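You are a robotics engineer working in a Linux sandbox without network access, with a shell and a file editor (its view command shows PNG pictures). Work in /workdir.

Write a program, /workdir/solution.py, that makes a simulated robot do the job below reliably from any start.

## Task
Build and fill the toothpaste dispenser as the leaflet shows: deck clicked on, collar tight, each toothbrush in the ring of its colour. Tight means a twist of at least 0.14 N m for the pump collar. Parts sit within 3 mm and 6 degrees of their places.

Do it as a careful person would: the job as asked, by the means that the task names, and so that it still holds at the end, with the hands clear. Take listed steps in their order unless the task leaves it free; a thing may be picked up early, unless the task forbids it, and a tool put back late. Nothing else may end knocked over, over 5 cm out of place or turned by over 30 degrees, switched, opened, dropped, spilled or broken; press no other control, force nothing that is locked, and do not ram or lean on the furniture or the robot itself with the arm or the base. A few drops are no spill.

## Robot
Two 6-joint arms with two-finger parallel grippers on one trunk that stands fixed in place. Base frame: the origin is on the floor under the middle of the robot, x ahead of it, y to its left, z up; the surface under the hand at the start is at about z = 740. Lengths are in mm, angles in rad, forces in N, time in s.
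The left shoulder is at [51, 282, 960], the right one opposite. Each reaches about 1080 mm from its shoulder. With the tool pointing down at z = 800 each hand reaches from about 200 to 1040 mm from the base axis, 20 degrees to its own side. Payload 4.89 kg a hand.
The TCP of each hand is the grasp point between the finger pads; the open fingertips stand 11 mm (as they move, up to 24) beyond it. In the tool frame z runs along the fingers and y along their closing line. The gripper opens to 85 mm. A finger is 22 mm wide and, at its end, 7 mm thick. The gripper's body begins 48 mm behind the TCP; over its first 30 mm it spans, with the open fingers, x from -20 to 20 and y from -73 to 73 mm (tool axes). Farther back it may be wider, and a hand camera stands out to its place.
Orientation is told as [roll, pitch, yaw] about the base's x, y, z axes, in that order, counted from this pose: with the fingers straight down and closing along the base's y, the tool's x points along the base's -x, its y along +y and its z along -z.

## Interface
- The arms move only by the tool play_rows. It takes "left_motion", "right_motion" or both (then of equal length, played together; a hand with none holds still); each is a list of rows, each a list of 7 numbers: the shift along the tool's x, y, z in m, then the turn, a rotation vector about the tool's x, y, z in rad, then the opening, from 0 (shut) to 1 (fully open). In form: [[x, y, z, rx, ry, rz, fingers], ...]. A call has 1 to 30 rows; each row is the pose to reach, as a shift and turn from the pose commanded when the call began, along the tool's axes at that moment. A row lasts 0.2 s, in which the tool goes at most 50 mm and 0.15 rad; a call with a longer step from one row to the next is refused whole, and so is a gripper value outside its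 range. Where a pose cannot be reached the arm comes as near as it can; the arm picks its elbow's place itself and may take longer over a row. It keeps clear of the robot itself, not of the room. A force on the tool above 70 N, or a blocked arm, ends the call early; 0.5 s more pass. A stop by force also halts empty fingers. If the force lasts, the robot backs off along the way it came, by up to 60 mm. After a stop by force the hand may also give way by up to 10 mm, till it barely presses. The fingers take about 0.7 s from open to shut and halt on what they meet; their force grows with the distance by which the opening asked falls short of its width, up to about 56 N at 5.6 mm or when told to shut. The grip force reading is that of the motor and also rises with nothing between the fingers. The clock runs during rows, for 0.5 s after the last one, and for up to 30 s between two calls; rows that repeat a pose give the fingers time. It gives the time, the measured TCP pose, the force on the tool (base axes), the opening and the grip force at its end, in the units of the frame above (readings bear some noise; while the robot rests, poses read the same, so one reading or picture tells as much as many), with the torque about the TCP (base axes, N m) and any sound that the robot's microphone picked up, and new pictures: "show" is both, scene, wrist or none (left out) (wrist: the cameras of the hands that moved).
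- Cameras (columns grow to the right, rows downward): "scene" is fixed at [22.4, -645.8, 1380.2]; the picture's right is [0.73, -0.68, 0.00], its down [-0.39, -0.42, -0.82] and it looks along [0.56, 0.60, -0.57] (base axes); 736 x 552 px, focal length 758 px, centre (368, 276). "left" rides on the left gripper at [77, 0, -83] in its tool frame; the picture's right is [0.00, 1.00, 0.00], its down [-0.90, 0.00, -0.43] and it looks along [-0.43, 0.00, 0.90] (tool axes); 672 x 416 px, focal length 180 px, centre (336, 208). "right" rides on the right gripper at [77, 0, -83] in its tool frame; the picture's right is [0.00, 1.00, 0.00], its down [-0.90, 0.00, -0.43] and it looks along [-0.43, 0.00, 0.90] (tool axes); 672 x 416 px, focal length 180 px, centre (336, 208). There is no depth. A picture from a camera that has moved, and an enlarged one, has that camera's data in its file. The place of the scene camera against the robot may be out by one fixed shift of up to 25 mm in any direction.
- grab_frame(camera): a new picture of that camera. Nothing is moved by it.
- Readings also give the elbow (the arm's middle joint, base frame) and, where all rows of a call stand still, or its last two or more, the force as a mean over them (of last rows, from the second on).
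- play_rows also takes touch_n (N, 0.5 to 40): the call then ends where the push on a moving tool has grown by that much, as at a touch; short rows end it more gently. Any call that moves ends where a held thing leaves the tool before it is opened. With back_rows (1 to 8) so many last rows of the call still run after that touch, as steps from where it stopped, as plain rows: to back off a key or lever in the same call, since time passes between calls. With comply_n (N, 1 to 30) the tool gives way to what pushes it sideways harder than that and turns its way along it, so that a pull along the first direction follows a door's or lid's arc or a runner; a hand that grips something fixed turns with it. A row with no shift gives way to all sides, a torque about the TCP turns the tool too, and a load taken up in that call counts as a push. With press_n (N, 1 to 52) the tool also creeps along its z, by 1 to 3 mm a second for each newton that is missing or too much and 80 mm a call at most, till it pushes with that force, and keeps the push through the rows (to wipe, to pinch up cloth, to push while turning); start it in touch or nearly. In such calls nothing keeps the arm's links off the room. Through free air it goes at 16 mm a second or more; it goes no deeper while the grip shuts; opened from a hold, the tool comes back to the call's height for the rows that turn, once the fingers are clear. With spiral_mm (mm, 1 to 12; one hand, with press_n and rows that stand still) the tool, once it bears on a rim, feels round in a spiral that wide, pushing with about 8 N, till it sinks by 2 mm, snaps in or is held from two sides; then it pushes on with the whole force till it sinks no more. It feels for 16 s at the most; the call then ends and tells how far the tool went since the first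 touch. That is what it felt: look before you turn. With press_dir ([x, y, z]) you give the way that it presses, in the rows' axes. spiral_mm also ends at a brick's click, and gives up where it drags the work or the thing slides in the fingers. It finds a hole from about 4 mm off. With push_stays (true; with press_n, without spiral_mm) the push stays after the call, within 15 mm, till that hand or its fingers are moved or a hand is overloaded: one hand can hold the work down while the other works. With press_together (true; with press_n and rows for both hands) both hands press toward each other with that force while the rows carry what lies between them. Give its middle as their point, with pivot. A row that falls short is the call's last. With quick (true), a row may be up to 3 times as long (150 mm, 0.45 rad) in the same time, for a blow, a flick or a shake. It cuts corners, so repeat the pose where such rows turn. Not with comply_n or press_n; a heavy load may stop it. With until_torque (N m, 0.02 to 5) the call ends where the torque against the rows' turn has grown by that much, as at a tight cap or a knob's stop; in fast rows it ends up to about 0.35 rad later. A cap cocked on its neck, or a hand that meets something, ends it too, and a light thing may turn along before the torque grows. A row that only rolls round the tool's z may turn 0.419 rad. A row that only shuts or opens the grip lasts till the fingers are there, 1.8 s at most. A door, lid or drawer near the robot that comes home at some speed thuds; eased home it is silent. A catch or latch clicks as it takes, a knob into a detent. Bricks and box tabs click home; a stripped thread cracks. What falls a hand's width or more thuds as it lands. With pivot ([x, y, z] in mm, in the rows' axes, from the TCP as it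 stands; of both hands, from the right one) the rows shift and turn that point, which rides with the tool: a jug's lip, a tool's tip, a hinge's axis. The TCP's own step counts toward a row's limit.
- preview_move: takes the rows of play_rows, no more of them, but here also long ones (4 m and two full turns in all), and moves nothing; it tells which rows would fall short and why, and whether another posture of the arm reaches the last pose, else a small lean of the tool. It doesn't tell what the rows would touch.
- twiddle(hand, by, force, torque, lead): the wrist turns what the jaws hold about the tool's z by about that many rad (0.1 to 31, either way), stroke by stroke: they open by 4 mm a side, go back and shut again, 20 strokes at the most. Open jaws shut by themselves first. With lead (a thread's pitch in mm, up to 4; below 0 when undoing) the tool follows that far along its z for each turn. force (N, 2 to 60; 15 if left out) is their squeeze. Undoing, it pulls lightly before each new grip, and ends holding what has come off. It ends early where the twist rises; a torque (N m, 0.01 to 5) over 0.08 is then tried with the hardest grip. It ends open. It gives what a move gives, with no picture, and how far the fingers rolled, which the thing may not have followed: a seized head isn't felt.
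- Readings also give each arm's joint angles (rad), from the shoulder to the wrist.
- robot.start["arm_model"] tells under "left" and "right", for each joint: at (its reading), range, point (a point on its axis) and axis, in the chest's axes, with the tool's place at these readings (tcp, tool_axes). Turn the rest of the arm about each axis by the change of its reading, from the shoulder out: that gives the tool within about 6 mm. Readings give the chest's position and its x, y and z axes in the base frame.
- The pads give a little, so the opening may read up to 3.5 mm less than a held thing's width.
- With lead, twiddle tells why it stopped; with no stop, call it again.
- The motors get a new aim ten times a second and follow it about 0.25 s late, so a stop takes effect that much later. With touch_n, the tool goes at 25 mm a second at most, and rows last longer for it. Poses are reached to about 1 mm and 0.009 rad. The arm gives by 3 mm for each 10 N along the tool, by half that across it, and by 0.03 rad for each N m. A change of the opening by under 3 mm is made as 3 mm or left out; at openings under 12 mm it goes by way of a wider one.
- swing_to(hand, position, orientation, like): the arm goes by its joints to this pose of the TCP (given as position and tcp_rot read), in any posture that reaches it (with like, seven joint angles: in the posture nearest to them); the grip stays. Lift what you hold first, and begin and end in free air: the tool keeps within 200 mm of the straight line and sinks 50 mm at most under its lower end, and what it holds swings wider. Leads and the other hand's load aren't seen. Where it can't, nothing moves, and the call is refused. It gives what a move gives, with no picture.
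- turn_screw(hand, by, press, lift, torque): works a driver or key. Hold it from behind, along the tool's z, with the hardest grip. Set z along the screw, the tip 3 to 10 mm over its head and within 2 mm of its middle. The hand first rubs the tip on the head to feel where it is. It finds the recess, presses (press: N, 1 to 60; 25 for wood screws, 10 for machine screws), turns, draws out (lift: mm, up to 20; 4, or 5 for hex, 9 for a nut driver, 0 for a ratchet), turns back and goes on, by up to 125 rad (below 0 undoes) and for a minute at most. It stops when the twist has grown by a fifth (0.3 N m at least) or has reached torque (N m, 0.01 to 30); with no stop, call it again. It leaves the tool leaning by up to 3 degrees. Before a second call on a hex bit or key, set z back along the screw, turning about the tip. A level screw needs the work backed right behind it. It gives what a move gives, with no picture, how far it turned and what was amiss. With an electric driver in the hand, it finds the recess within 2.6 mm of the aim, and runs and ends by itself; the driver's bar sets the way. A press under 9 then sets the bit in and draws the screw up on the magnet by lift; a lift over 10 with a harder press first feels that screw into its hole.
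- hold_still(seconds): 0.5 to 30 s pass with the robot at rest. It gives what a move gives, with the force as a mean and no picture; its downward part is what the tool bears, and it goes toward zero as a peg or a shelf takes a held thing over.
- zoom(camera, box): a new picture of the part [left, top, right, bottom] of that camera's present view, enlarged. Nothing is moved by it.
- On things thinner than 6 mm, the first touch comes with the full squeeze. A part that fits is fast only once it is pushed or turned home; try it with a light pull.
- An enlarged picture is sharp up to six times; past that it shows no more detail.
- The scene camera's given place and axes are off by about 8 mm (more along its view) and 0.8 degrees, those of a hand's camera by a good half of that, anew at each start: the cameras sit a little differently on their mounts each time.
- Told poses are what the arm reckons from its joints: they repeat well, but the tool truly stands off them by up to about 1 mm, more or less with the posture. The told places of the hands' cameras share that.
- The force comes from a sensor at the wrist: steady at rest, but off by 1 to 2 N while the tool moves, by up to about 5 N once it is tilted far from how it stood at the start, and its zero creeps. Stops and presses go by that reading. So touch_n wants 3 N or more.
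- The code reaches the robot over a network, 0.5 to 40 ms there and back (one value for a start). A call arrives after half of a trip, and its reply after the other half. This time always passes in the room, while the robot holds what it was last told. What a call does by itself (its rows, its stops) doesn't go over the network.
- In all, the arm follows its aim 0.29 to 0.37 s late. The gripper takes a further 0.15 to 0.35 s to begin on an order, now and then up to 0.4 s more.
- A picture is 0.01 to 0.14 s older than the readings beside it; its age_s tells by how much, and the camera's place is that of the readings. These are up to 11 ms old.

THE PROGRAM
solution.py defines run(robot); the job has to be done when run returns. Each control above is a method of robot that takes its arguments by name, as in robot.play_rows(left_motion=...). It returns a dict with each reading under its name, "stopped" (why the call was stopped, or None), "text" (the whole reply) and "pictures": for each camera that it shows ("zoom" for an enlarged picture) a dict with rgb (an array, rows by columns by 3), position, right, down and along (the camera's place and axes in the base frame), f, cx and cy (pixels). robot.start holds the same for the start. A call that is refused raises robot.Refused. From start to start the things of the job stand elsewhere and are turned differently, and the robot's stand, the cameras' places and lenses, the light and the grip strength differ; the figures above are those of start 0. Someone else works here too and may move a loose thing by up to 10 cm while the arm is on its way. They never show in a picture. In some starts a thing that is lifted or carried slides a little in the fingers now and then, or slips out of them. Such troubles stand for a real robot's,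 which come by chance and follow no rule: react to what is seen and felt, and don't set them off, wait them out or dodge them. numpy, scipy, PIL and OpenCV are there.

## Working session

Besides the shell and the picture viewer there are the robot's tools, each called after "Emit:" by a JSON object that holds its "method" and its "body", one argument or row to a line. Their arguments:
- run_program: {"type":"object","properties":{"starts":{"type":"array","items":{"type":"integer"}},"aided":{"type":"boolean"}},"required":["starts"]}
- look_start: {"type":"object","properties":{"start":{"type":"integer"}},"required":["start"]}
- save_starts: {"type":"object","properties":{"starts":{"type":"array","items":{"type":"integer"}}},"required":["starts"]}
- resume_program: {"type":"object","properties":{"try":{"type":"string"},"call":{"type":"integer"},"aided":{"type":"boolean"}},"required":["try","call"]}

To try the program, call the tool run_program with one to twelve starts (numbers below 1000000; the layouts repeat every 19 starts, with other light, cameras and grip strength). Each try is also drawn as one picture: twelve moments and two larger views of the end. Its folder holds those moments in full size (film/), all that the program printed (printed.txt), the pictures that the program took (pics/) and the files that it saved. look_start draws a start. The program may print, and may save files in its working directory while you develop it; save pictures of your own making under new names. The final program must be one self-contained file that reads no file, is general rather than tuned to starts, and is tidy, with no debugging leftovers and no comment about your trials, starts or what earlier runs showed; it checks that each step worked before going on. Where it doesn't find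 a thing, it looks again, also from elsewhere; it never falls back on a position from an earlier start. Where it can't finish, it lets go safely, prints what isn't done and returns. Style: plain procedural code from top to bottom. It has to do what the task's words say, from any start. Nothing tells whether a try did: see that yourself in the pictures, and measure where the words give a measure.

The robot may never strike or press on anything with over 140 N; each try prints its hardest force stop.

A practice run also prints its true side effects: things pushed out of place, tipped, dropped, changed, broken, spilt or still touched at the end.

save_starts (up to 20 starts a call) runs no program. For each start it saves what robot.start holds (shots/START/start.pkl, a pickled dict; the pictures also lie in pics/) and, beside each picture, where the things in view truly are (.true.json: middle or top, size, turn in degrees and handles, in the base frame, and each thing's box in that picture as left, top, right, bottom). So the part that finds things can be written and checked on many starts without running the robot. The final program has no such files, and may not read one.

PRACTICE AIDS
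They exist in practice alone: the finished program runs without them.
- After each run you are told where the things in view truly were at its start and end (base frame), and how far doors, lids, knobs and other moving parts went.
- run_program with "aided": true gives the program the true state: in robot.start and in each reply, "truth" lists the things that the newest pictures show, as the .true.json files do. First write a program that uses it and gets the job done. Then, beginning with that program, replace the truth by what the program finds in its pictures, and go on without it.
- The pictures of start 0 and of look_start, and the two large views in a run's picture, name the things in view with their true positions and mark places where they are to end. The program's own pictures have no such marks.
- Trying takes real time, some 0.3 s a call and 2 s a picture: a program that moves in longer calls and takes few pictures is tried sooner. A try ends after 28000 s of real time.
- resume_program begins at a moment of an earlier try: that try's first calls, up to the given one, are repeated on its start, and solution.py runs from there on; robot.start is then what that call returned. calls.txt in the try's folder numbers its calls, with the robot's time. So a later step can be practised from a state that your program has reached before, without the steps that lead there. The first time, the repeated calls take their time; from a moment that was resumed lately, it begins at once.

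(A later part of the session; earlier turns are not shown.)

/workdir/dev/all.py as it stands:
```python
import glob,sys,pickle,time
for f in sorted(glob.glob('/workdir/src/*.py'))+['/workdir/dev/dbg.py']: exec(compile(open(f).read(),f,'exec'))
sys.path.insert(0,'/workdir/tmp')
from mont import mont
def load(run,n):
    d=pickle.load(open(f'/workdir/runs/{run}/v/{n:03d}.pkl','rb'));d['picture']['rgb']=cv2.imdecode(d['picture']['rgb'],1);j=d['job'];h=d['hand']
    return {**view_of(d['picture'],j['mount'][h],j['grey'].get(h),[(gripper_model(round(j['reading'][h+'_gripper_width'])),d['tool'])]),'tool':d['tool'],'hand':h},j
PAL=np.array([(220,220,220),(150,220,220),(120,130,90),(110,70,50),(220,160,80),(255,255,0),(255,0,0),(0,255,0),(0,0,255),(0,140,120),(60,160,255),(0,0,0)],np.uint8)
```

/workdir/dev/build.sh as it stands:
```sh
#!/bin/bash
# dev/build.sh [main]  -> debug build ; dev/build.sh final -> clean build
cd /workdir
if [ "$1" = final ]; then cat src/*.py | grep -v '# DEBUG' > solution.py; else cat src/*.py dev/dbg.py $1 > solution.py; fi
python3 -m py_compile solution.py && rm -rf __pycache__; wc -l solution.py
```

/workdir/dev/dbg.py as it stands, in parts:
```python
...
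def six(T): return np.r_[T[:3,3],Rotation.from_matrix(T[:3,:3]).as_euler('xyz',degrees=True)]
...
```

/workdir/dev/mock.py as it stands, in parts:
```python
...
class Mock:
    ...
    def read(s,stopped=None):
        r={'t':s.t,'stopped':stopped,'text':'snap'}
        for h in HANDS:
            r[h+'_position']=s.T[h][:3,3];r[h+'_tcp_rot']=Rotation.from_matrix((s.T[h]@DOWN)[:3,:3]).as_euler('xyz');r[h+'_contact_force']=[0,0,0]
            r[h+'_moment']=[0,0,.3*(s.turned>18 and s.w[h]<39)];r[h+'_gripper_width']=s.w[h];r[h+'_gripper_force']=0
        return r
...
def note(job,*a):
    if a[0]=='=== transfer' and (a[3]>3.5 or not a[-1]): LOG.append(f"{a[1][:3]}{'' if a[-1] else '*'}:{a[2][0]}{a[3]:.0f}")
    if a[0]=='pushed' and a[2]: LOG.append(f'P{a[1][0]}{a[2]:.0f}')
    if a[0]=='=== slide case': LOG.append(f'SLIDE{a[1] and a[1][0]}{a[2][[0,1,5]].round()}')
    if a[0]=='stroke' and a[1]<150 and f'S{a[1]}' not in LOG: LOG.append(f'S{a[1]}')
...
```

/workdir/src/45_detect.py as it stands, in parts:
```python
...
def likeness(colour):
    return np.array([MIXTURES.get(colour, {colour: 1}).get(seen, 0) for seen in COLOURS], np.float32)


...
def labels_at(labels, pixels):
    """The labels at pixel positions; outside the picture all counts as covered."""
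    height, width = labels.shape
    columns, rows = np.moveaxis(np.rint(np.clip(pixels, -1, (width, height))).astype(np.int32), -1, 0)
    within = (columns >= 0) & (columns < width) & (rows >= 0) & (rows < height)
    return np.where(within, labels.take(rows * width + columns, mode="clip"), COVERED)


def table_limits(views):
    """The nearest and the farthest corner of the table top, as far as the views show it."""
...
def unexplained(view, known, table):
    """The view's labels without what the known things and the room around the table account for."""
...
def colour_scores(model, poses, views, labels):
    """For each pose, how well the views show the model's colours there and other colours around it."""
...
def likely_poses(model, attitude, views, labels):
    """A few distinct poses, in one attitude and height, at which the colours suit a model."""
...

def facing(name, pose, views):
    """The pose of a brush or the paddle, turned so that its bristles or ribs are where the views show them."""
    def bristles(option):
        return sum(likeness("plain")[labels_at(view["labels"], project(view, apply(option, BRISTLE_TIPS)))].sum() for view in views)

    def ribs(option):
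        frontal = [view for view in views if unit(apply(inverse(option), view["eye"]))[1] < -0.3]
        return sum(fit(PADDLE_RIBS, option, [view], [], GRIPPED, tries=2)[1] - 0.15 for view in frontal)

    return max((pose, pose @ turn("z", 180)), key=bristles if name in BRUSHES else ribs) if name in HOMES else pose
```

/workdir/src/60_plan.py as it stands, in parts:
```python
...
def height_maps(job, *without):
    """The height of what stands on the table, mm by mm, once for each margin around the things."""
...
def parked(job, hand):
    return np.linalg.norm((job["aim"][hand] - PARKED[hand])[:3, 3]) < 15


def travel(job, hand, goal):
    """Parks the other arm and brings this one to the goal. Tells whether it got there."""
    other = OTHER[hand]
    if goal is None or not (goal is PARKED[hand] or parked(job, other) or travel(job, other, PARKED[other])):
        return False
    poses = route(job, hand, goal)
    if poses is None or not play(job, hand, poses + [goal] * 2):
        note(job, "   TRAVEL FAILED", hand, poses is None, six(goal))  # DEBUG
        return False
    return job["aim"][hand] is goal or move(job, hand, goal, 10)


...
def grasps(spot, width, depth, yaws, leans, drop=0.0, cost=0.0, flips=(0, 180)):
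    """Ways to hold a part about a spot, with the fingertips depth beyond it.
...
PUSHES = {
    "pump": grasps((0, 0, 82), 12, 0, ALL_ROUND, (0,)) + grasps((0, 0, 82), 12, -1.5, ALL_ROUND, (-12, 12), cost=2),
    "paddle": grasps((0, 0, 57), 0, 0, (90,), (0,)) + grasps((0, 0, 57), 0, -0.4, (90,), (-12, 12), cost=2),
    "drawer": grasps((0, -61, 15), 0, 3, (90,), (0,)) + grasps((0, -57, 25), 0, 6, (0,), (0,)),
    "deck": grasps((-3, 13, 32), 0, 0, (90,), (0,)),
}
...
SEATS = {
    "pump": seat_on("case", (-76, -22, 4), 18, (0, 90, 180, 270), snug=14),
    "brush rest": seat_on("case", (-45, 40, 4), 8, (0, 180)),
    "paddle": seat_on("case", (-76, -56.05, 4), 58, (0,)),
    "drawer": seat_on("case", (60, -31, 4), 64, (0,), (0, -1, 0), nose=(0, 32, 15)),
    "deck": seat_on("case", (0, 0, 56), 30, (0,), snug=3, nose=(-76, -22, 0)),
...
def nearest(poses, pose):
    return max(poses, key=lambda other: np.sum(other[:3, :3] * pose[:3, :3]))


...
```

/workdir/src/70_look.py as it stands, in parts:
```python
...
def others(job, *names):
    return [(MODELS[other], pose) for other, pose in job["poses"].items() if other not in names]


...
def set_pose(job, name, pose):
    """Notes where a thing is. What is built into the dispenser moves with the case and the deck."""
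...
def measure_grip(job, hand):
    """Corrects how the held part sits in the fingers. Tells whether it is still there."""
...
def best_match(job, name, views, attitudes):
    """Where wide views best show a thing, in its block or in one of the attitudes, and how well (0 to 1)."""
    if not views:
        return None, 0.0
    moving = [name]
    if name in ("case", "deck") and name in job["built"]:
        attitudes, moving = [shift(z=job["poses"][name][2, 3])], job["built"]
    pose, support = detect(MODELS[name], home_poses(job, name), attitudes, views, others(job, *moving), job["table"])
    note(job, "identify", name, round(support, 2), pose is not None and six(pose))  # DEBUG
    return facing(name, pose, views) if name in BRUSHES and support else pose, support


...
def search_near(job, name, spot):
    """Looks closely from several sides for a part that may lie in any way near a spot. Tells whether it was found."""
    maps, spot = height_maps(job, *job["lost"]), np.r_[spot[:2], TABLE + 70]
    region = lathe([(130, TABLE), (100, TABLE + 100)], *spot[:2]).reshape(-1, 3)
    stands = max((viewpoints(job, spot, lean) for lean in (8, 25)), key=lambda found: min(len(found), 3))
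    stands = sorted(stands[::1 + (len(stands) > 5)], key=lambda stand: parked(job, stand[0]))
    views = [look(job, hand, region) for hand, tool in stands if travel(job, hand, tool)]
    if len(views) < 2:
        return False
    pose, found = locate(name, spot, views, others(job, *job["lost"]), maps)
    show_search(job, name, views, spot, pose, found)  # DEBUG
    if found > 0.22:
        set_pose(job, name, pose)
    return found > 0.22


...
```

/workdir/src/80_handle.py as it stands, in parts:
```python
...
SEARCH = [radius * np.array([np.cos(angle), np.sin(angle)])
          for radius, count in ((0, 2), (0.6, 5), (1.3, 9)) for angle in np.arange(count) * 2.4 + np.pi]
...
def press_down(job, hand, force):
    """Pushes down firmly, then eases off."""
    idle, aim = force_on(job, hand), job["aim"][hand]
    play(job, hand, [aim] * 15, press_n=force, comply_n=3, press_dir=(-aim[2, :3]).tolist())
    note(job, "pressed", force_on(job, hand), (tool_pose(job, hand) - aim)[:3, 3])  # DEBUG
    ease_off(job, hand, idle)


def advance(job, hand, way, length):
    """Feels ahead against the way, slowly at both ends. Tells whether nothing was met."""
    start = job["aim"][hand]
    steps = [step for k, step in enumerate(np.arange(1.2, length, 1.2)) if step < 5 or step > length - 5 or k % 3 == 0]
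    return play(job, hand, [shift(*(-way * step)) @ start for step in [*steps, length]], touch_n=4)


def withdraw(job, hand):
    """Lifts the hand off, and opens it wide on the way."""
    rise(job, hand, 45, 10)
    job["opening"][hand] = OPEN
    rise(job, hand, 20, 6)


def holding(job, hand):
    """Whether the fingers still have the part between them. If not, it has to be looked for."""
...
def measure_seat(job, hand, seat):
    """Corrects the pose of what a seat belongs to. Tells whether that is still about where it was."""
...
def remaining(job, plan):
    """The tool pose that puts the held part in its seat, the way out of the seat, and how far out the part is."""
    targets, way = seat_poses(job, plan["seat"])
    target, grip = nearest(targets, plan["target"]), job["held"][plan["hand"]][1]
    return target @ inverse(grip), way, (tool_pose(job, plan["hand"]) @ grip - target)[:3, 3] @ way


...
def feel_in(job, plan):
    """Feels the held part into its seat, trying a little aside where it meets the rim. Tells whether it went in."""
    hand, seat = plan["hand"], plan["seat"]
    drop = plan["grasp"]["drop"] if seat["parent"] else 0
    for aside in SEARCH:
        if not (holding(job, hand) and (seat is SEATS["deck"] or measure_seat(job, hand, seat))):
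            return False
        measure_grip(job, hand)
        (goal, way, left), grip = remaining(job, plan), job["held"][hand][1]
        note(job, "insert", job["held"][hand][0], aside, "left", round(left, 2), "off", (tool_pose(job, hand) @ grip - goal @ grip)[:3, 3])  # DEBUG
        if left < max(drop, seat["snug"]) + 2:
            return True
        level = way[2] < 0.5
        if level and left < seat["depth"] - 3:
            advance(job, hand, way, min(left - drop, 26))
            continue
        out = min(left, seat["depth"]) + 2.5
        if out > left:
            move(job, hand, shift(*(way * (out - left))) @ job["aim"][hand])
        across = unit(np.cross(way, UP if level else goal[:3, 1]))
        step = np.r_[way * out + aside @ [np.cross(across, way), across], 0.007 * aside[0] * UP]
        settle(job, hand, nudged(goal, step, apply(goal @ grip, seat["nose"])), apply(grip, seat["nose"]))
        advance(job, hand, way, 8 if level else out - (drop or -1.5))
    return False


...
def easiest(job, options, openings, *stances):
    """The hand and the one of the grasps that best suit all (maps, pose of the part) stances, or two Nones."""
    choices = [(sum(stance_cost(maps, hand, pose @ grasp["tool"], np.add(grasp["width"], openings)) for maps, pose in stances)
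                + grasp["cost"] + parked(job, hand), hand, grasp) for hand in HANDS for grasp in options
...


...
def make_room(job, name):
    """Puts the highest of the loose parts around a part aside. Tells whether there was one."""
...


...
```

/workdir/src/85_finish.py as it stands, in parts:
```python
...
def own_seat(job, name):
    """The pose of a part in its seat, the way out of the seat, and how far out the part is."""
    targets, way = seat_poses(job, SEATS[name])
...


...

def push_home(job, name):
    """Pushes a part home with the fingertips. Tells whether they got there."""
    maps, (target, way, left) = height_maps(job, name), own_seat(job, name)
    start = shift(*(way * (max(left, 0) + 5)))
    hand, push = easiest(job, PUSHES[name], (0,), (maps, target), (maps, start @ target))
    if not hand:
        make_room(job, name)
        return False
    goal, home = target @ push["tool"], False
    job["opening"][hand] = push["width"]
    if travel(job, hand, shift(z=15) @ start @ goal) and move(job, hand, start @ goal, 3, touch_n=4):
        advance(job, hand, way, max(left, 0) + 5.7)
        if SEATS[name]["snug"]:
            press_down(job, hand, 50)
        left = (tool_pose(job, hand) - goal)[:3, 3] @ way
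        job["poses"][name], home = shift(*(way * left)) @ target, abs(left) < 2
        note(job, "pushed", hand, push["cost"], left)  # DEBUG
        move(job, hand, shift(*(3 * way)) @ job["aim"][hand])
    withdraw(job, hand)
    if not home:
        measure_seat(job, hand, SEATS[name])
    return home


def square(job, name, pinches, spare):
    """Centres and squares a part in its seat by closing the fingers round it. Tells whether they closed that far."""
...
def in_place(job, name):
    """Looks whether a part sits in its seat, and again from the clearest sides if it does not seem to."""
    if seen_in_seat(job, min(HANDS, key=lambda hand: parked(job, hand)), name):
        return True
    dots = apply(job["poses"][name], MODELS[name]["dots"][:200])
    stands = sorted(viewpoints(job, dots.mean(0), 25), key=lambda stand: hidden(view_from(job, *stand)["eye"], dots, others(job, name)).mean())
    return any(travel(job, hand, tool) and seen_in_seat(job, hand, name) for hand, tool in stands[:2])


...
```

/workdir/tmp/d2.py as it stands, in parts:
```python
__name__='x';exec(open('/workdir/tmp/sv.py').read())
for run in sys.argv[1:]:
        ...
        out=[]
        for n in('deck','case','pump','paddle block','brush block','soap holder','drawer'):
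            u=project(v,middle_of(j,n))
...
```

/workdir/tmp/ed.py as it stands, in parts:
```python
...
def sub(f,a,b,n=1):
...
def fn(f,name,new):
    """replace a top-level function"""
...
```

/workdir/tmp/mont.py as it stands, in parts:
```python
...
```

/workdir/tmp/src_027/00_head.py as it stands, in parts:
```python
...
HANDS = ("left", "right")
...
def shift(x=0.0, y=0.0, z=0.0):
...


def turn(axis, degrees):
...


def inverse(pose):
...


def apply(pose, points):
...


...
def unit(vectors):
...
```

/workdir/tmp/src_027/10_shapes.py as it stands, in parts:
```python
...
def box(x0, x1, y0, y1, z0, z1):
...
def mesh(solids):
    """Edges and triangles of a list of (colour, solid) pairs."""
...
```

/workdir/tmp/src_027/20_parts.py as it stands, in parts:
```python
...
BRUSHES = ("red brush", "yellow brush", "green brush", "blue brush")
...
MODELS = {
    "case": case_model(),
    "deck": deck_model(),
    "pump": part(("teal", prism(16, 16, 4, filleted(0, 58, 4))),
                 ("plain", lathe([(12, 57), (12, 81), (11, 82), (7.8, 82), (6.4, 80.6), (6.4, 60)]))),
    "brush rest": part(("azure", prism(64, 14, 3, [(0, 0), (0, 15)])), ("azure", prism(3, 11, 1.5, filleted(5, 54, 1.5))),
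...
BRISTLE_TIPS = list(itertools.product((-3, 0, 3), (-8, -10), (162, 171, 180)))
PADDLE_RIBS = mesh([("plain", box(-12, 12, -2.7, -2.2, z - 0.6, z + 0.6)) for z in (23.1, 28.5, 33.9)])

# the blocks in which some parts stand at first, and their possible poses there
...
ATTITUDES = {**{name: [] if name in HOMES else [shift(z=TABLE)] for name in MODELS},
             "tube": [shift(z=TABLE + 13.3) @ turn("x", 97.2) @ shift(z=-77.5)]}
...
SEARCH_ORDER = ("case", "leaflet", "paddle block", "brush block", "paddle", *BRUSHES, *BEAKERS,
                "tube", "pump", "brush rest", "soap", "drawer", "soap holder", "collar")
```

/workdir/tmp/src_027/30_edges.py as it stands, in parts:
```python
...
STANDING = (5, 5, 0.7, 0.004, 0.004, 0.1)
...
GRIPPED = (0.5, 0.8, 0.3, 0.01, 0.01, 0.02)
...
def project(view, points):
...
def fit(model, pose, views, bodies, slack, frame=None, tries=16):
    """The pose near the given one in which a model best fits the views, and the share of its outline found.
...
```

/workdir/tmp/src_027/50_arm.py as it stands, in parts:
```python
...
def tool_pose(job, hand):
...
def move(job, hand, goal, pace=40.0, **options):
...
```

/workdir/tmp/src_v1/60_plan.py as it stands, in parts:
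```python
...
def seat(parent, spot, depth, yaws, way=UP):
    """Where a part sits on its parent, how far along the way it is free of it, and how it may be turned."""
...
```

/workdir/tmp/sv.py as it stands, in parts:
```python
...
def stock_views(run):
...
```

View /workdir/tmp/o2.png

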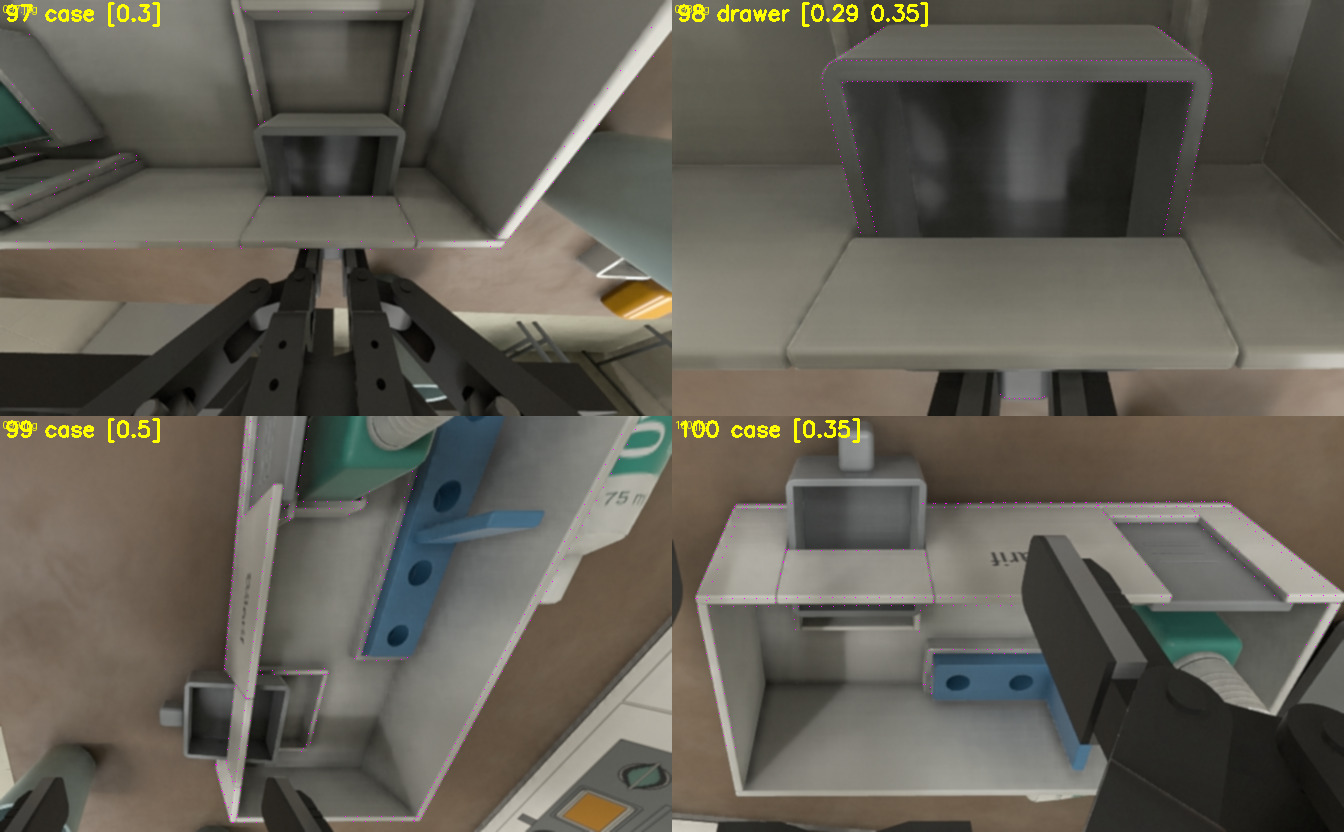

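View /workdir/tmp/o.png

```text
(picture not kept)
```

```bash
cd /workdir && export OMP_NUM_THREADS=1 && cat > tmp/d4.py <<'E'
exec(open('/workdir/dev/all.py').read())
P=shift(569.1,472,744)@turn('z',-90.3);ims=[]
for n in (51,52,53,54):
    v,j=load('028_start74',n)
    P2,f=fit(MODELS['paddle'],P,[v],others(j,'paddle'),STANDING)
    print(n,unit(apply(inverse(P),v['eye'])),[round(fit(PADDLE_RIBS,o,[v],[],GRIPPED,tries=2)[1],2) for o in (P,P@turn('z',180))],v['f'])
    u=project(v,apply(P,(0,0,30))).astype(int);im=np.pad(v['rgb'],((60,60),(60,60),(0,0)))[u[1]+20:u[1]+100,u[0]+20:u[0]+100]
    ims.append(cv2.resize(im,None,fx=4,fy=4,interpolation=cv2.INTER_CUBIC))
v,j=load('028_start74',57);a=cv2.resize(v['rgb'],(640,396));v,j=load('028_start75',[int(l.split('#')[1].split()[0]) for l in open('runs/028_start75/log.txt') if 'fit#' in l and 'paddle' in l][2]);b=cv2.resize(v['rgb'],(640,396))
cv2.imwrite('tmp/o.png',np.vstack([np.hstack(ims),np.hstack([a,b])])[...,::-1])
E
python tmp/d4.py; grep -h "pressed" runs/02[78]*/log.txt | sed 's/  */ /g' | awk '{print}' | grep -v "^$" | sed 's/.*pressed//' | tr '\n' ';' | cut -c1-2600
```

```text
51 [ 0.   -0.28  0.96] [np.float64(0.19), np.float64(0.08)] 377.6
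52 [0.29 0.   0.96] [np.float64(0.52), np.float64(0.47)] 377.6
53 [0.   0.29 0.96] [np.float64(0.07), np.float64(0.09)] 377.6
54 [-0.29  0.    0.96] [np.float64(0.45), np.float64(0.5)] 377.6
 [-1.5 1.2 50.2] [ -0.9 0.8 -13.8]; [-1.7 1.3 34.4] [ 0.2 0.2 -4.5]; [-0.3 0.2 48.9] [ 0.22 0.33 -0.08]; [-5.4 0.8 50.2] [ -1.3 -0.4 -14. ]; [-0.8 0.1 32.7] [ 0.4 -0.2 -1.1]; [-2.1 1.5 50.4] [-0.96 0.36 0.52]; [-2.6 1.4 50.5] [ -0.4 -0.7 -13.9]; [ 0.2 2.1 49.9] [ -0.3 1.2 -14. ]; [-2. -2. 34.] [ 0. 0. -1.3]; [-0.1 0.3 48.7] [ 0.27 -0.42 0.62]; [ 1.1 -3.6 47.6] [ -0.6 -1.9 -14.5]; [-0.4 -2.6 32. ] [ 0. -0.4 -1.3]; [-0.6 0.3 49.2] [-0.56 0.34 0.82]; [ 0.7 8.5 48.7] [ 1.2 2.7 -13.8]; [-2. 1.6 33.5] [-0.1 -0.1 -1.3]; [ 0.5 1.3 49.6] [0.36 0. 0.52]; [-4.1 0.6 50.3] [ -1.1 -0.2 -13.9]; [-2.2 0.3 32.9] [-0.3 0.3 -1.5]; [-2.2 -0.9 49.4] [-0.4 -0.1 -0.3]; [-1.9 1.5 50.2] [ -0.6 0.4 -13.8]; [-0.4 0.5 33.4] [ 0.4 -0.1 -1.7]; [ 0.2 1.5 50.3] [-0.4 -0.03 0.32]; [-0.5 0.8 50.9] [ -2.1 -2.6 -14.5]; [-0.7 1. 33.6] [ 0.4 0.3 -3.1]; [-2. 0. 50.3] [-0.18 0.28 -0.38]; [-1.1 0.1 47.5] [ -0.4 0.4 -13.6]; [-2.3 -1.5 35.1] [ 0. 0. -1.5]; [-0.6 1.5 49. ] [-0.49 -0.07 0.02]; [-2.3 2.4 49.6] [ 0.2 0.2 -13.8]; [-1.9 1.6 33.3] [ 0.2 -0.4 -2. ]; [-2.4 1.2 50.2] [-0.2 0.1 -0.2]; [-7.1 0.6 49. ] [ -0.3 2.2 -13.9]; [-2.9 1. 32.1] [ 0. 0.3 -1.6]; [-1.5 1. 49.7] [-0.54 -0.28 0.12]; [-0.4 2.3 49.4] [ 0.8 0.1 -13.9]; [-1.7 0.9 34. ] [-0.5 -0.1 -1.3]; [-0.6 -0.5 49.1] [-0.42 0.31 -0.58]; [-0.6 0.2 4.7] [ 0.7 -0.8 -13.8]; [-3.6 -1.7 34.3] [-0.6 -0.4 -1.2]; [-0.1 1. 48.5] [-1.05 0.07 0.22]; [ 0.9 -1.1 49.1] [ 0.2 0.3 -13.6]; [-2.8 0.1 33. ] [ 0.8 0.1 -0.6]; [-3.8 -2.1 50.1] [ 0. 0.2 -1.3]; [-2.4 -1. 49.4] [ -0.2 -1. -14.3]; [-2. 1.8 50.3] [ -0.6 0.1 -13.7]; [-3.4 0.3 34.7] [ 0. 0.2 -1.3]; [-1.3 1. 48.8] [-0.52 0.17 0.32];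 [-2.7 1.5 51.1] [ 0.1 0.6 -14.1]; [-3.6 0.8 34.3] [ 0.3 0.3 -0.4]; [-1.1 1.8 51.3] [ 0. 0.6 -1.6]; [-0.7 0.6 50.4] [ -0.5 1.4 -13.9]; [-1.7 1.6 34.2] [ 0.2 -0.1 -1. ]; [-2.6 0. 51.3] [ 0.6 -0.5 -1.4]; [-1. -1.3 49.1] [ -0.9 -1.5 -13.8]; [-0.1 0.4 33.4] [ 0.7 0.5 -3.8]; [-0.8 -1.3 49.3] [-0.59 0.05 -0.68]; [ 0.7 0.3 51.8] [ 2.6 2.7 -14.5];[ WARN:0@0.909] global loadsave.cpp:1063 imwrite_ Unsupported depth image for selected encoder is fallbacked to CV_8U.
```

View /workdir/tmp/o.png

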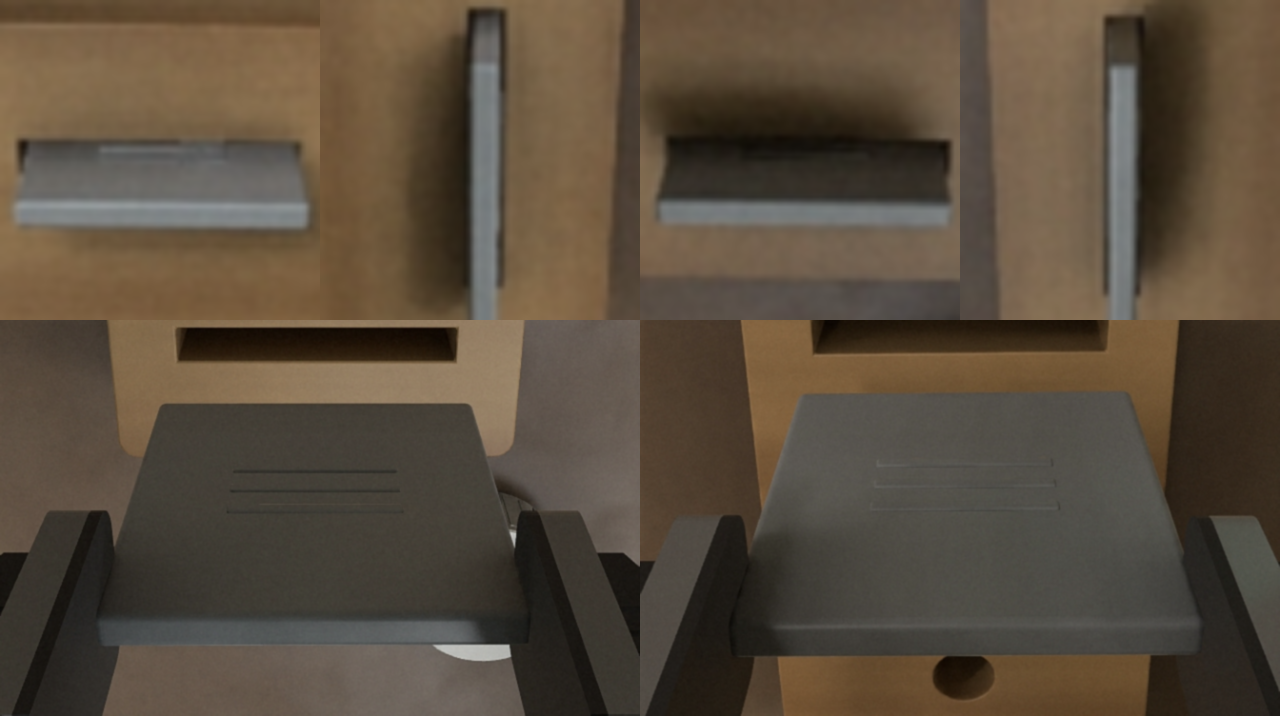

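```bash
cd /workdir/tmp && cat > e.py <<'E'
from ed import *
fn('45_detect.py','facing','''def facing(name, pose, views):
    """The pose of a thing, turned so that its bristles, if it has any, are where the views show them."""
    def bristles(option):
        return sum(likeness("plain")[labels_at(view["labels"], project(view, apply(option, BRISTLE_TIPS)))].sum() for view in views)

    return max((pose, pose @ turn("z", 180)), key=bristles) if name in BRUSHES else pose
''')
sub('20_parts.py','''PADDLE_RIBS = mesh([("plain", box(-12, 12, -2.7, -2.2, z - 0.6, z + 0.6)) for z in (23.1, 28.5, 33.9)])
''','')
sub('70_look.py','facing(name, pose, views) if name in BRUSHES and support else pose, support','facing(name, pose, views) if support else pose, support')
sub('70_look.py','''    if found > 0.22:
        set_pose(job, name, pose)
''','''    if found > 0.22:
        set_pose(job, name, nearest([pose, pose @ turn("z", 180)], job["poses"][name]) if name == "paddle" else pose)
''')
sub('60_plan.py','grasps((0, -57, 25), 0, 6, (0,), (0,))','grasps((0, -57, 15), 0, 3, (0,), (0,), cost=1)')
sub('60_plan.py','''def travel(job''','''def hand_at_work(job):
    return min(HANDS, key=lambda hand: parked(job, hand))


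def travel(job''')
sub('85_finish.py','min(HANDS, key=lambda hand: parked(job, hand))','hand_at_work(job)')
fn('85_finish.py','push_home','''def push_home(job, name):
    """Pushes a part home with the fingertips. Tells whether they got there."""
    measure_seat(job, hand_at_work(job), SEATS[name])
    maps, (target, way, left) = height_maps(job, name), own_seat(job, name)
    left = max(left, 0) + (12 if name == "drawer" else 5)
    start = shift(*(way * left))
    hand, push = easiest(job, PUSHES[name], (0,), (maps, target), (maps, start @ target))
    if not hand:
        make_room(job, name)
        return False
    goal = target @ push["tool"]
    job["opening"][hand] = push["width"]
    if not travel(job, hand, shift(z=22) @ start @ goal):
        return False
    if move(job, hand, start @ goal, 3, touch_n=4):
        advance(job, hand, way, left + 1.4)
        if SEATS[name]["snug"]:
            press_down(job, hand, 48)
        left = (tool_pose(job, hand) - goal)[:3, 3] @ way
        note(job, "pushed", hand, push["cost"], left)  # DEBUG
        move(job, hand, shift(*(3 * way)) @ job["aim"][hand])
    job["poses"][name] = shift(*(way * left)) @ target
    withdraw(job, hand)
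    return -3 < left < 2
''')
sub('80_handle.py','''    drop = plan["grasp"]["drop"] if seat["parent"] else 0
    for aside in SEARCH:
        if not (holding(job, hand) and (seat is SEATS["deck"] or measure_seat(job, hand, seat))):
            return False
        measure_grip(job, hand)
''','''    drop, level = plan["grasp"]["drop"] if seat["parent"] else 0, seat["way"][2] < 0.5
    for aside in SEARCH:
        if not (holding(job, hand) and (seat is SEATS["deck"] or measure_seat(job, hand, seat))):
            return False
        on_runners = level and remaining(job, plan)[2] < seat["depth"] - 2
        if not on_runners:
            measure_grip(job, hand)
''')
sub('80_handle.py','''        level = way[2] < 0.5
        if level and left < seat["depth"] - 3:
''','''        if on_runners:
''')
E
python e.py; cd ..; export OMP_NUM_THREADS=1; (python dev/mock.py 0 9 13 2 5 101 102 103 104 105 106 107 108 & python dev/mock.py 14 16 15 7 8 109 110 111 112 113 114 115 116; wait) 2>&1 | cut -c1-150
```

```text
14 [664. -69.  93.] SLIDEl[ 0. 12. -0.] tub*:l8 tub:l5 | None  794s cpu16
0 [566.   4.  87.] tub*:l8 tub:l5 | None  747s cpu16
16 [ 643. -134.   65.] SLIDEl[-6.  6.  4.] tub:l6 | None  751s cpu10
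9 [ 774. -212.   79.] pum:l7 dra:r5 tub*:l8 tub:l6 | None {'pump'} 749s cpu15
15 [746. -52. -99.] dec*:l1 tub:l5 | None  743s cpu11
13 [763. -47.  87.] dec*:r0 SLIDEr[12. 30.  8.] tub:l6 red:r5 | None  848s cpu13
7 [ 756.   12. -112.] dec*:l0 tub:l5 | None  731s cpu11
2 [ 776. -165.  -97.] dec*:r0 tub:l5 | None  745s cpu11
8 [ 624. -143.  -81.] dec*:r0 tub:l6 | None  735s cpu11
109 [660. -30. -88.] dec*:l0 tub:l6 | None  705s cpu10
5 [593.  14. -86.] dec*:l0 tub*:l9 tub:l6 | None  732s cpu15
110 [ 796. -112.   70.] SLIDEr[-30.  30.  -4.] dra*:l3 tub:l7 | None  813s cpu11
111 [ 665. -164.  113.] tub*:l7 tub:l6 | None  794s cpu14
101 [802. -20. -66.] dra:l4 fir*:r0 tub:l6 | None  724s cpu31
112 [594.  75. -99.] dec*:r0 tub:l6 | None  741s cpu11
102 [601.  31. -65.] dec*:r0 tub:l5 | None  729s cpu12
113 [ 602. -123.   79.] dec*:r0 SLIDEr[-6. 30. 12.] tub:l6 red:r5 | None  814s cpu14
103 [575.  -6. -65.] dec*:r0 tub:l6 | None  750s cpu12
114 [ 734. -133.  -70.] dec*:l1 tub:l5 | None  726s cpu10
104 [766.  29. -83.] dec*:r0 tub*:l8 tub:l5 | None  786s cpu15
115 [649.  18.  66.] pad:r4 dec*:l0 SLIDEl[-6. 24.  4.] tub:l6 | None  778s cpu12
105 [681. 115. -84.] dec*:l0 tub:l5 | None  724s cpu11
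106 [ 747. -171.  -99.] dec*:r0 tub:l5 | None  759s cpu10
116 [614.   1. -99.] dec*:l0 tub*:l8 tub:l5 | None  735s cpu19
107 [ 719. -138.  -87.] dec*:r0 tub:l5 | None  759s cpu11
108 [716. -23.  87.] tub*:l8 tub:l5 | None  762s cpu13
```

```bash
cd /workdir && cat > tmp/sum.sh <<'E'
#!/bin/bash
# tmp/sum.sh PREFIX
for d in /workdir/runs/$1*; do echo "== $(basename $d): $(tail -1 $d/log.txt | cut -c1-13) stock: $(awk '/checkpoint pump/{exit} /identify/{n++; for(i=4;i<=7;i++) if($i~/^0\.[0-9]*$/){ if($i<0.2) s=s" "$4":"$i; break}} END{print n, s}' $d/log.txt)"
awk '/checkpoint pump/{f=1} f' $d/log.txt | grep "identify\|search\|no twist\|thud\|left the tool\|crack\|limit" | sed 's/  */ /g; s/ c[0-9]*\]/]/; s/\([0-9][0-9]\)\.[0-9]*/\1/g' | cut -c1-100 | head -${2:-8}
awk '/placed/{n=NF; if($(n-1)>2.6||$n>4) print}' $d/log.txt | cut -c1-80
python - <<P
import re,collections
L=open('$d/log.txt').read().split('\n')
c=collections.Counter(re.search(r'insert (.*?) \[',l).group(1) for l in L if ' insert ' in l);t=collections.Counter(re.search(r'transfer (.*?) (left|right)',l).group(1) for l in L if '=== transfer' in l)
print('  ins',{k:v for k,v in c.items() if v>(3 if k=='drawer' else 1)+2*t[k]},'snap' if any('snap' in l for l in L) else 'NO SNAP',[l.split()[-3:] for l in L if 'final twist' in l])
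P
done
E
chmod +x tmp/sum.sh; tmp/sum.sh 028 5
sed -i '1,2d' dev/m.py; sed -i "1i _EARLY=['pump','brush rest','paddle','drawer','deck'];_LATE=['collar','soap holder','soap',BEAKERS[1],'tube','red brush','green brush']\nDROPS={None:_EARLY+['yellow brush'],**dict.fromkeys((13,14,17,18,72,81),_LATE)};FORCE=[]" dev/m.py; dev/build.sh dev/m.py
```

```text
== 028_start67: [1341s c215]  stock: 18 
[240s] identify brush rest 0.54 [694 139 740 0. 0. 122 ]
  ins {} snap [['0.16', '0.19', '0.24]']]
== 028_start68: [1378s c227]  stock: 18 
[813s] identify soap holder 0.51 [ 636 -245 756 180 0. -81]
[838s] search#101 4 soap holder 0.64 spot [ 636 -245] middle [ 636 -245 748 ] [ 0. 0. -81]
  ins {} snap [['0.18', '0.2', ']']]
== 028_start69: [1285s c216]  stock: 18 
  ins {} snap [['0.16', '0.18', '0.21]']]
== 028_start70: [1446s c218]  stock: 18  paddle:0.18
[217s] > stops so far: 1, the hardest at 73 N | stopped in row 14 (right hand): the force on the too
  ins {} snap [['0.17', '0.2', ']']]
== 028_start71: [1406s c222]  stock: 18 
  ins {'drawer': 7} snap [['0.18', '0.2', ']']]
== 028_start72: [667s c137]   stock: 18 
[209s] > stopped in row 4 (left hand): the held thing left the tool
[236s] > stopped in row 14 (left hand): the held thing left the tool
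[261s] identify brush rest 0.14 [835 29 754 90 0. -94]
[290s] search#46 4 brush rest 0.43 spot [793 -13] middle [811 21 829] [ 0.61 0.07 -94 ]
  ins {'drawer': 9} NO SNAP []
== 028_start73: [1297s c201]  stock: 18 
  ins {} snap [['0.16', '0.18', '0.21]']]
== 028_start74: [1592s c262]  stock: 18 
[277s] > stopped in row 5 (left hand): the held thing left the tool
[291s] identify paddle 0.22 [569 471 744 0. 0. -90]
[318s] search#54 4 paddle 0.5 spot [569 471] middle [569 472 772] [ 0.3 -1.04 89]
[888s] > heard: thud | stopped in row 11 (right hand): the held thing left the tool
[903s] identify soap holder 0.51 [ 558 -103 740 0. 0. -44]
  ins {} snap [['0.2', '0.2', ']']]
== 028_start75: [1226s c219]  stock: 18 
[302s c86] placed paddle 3.610655523928897 1.3208370270830505
  ins {} snap [['0.19', '0.2', ']']]
== 028_start78: [1423s c231]  stock: 23  brush:0.06 red:0.0 yellow:0.0 green:0.0 blue:0.0
[273s] > stopped in row 4 (left hand): the held thing left the tool
[422s] identify deck 0.46 [ 601 -199 740 0. 0. -92]
  ins {} snap [['0.19', '0.2', ']']]
== 028_start81: [748s c213]   stock: 20  leaflet:0.06 leaflet:0.04
[272s] > stopped in row 18 (left hand): the held thing left the tool
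[287s] identify pump 0.09 [532 46 756 90 0. 88 ]
[314s] search#52 4 pump 0.41 spot [565 87] middle [565 52 772] [115 -2.06 6.03]
[438s] > stopped in row 5 (left hand): the held thing left the tool
  ins {} NO SNAP []
2121 solution.py
```

```bash
cd /workdir && export OMP_NUM_THREADS=1 && grep "identify leaflet" runs/028_start81/log.txt; grep "identify brush block\|identify paddle block" runs/028_start78/log.txt; cat > tmp/d5.py <<'E'
__name__='x';exec(open('/workdir/tmp/sv.py').read())
rows=[]
for run,n in(('028_start81','leaflet'),('028_start78','brush block')):
    vs,j=stock_views(run);known=[(MODELS[q],j['poses'][q]) for q in ('deck',*SEARCH_ORDER[:SEARCH_ORDER.index(n)])];tb=table_limits(vs)
    labels=[unexplained(v,known,tb) for v in vs];print(tb,'true',six(j['poses'][n]),colour_scores(MODELS[n],j['poses'][n][None],vs,labels))
    for p in likely_poses(MODELS[n],ATTITUDES[n][0],vs,labels): print(six(p),colour_scores(MODELS[n],p[None],vs,labels))
    ims=[PAL[l][::2,::2] for l in labels];rows+=[np.hstack(ims[:4]),np.hstack(ims[4:])]
cv2.imwrite('tmp/o.png',np.vstack(rows)[...,::-1])
E
python tmp/d5.py
```

```text
[118s c17] identify leaflet 0.06 [820.05  -9.05 740.     0.     0.    87.86]
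[184s c73] identify leaflet 0.04 [952.74 -89.68 740.     0.     0.   146.42]
[236s c89] identify leaflet 0.48 [920.45   5.33 740.     0.     0.   -95.63]
[123s c20] identify paddle block 0.43 [753.17 255.51 740.     0.     0.   -99.05]
[123s c23] identify brush block 0.06 [1149.75 -101.72  740.      0.      0.   -168.01]
[197s c62] identify brush block 0.31 [ 809.42 -404.15  740.      0.      0.    -71.7 ]
[[ 360. -690.]
 [1055.  665.]] true [920.45   5.33 740.     0.     0.   -95.63] [0.71]
[849.48  29.65 740.     0.     0.    73.98] [0.72]
[922.6    7.08 740.     0.     0.   -96.18] [0.71]
[827.32  -3.57 740.     0.     0.    90.  ] [0.72]
[867.98 138.88 740.     0.     0.    59.41] [0.67]
[848.74  -8.27 740.     0.     0.   114.84] [0.66]
[889.48  23.66 740.     0.     0.    59.73] [0.66]
[[ 510. -835.]
 [1205.  515.]] true [ 809.42 -404.15  740.      0.      0.    -71.7 ] [0.63]
[ 811.73 -405.31  740.      0.      0.    -73.03] [0.64]
[1132.12 -114.48  740.      0.      0.    134.62] [0.63]
[1150.45 -102.64  740.      0.      0.    153.25] [0.63]
[1105.52  -92.68  740.      0.      0.    -24.81] [0.63]
[1138.46 -110.76  740.      0.      0.    -36.17] [0.62]
[1109.24  -94.69  740.      0.      0.    156.35] [0.62]
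```

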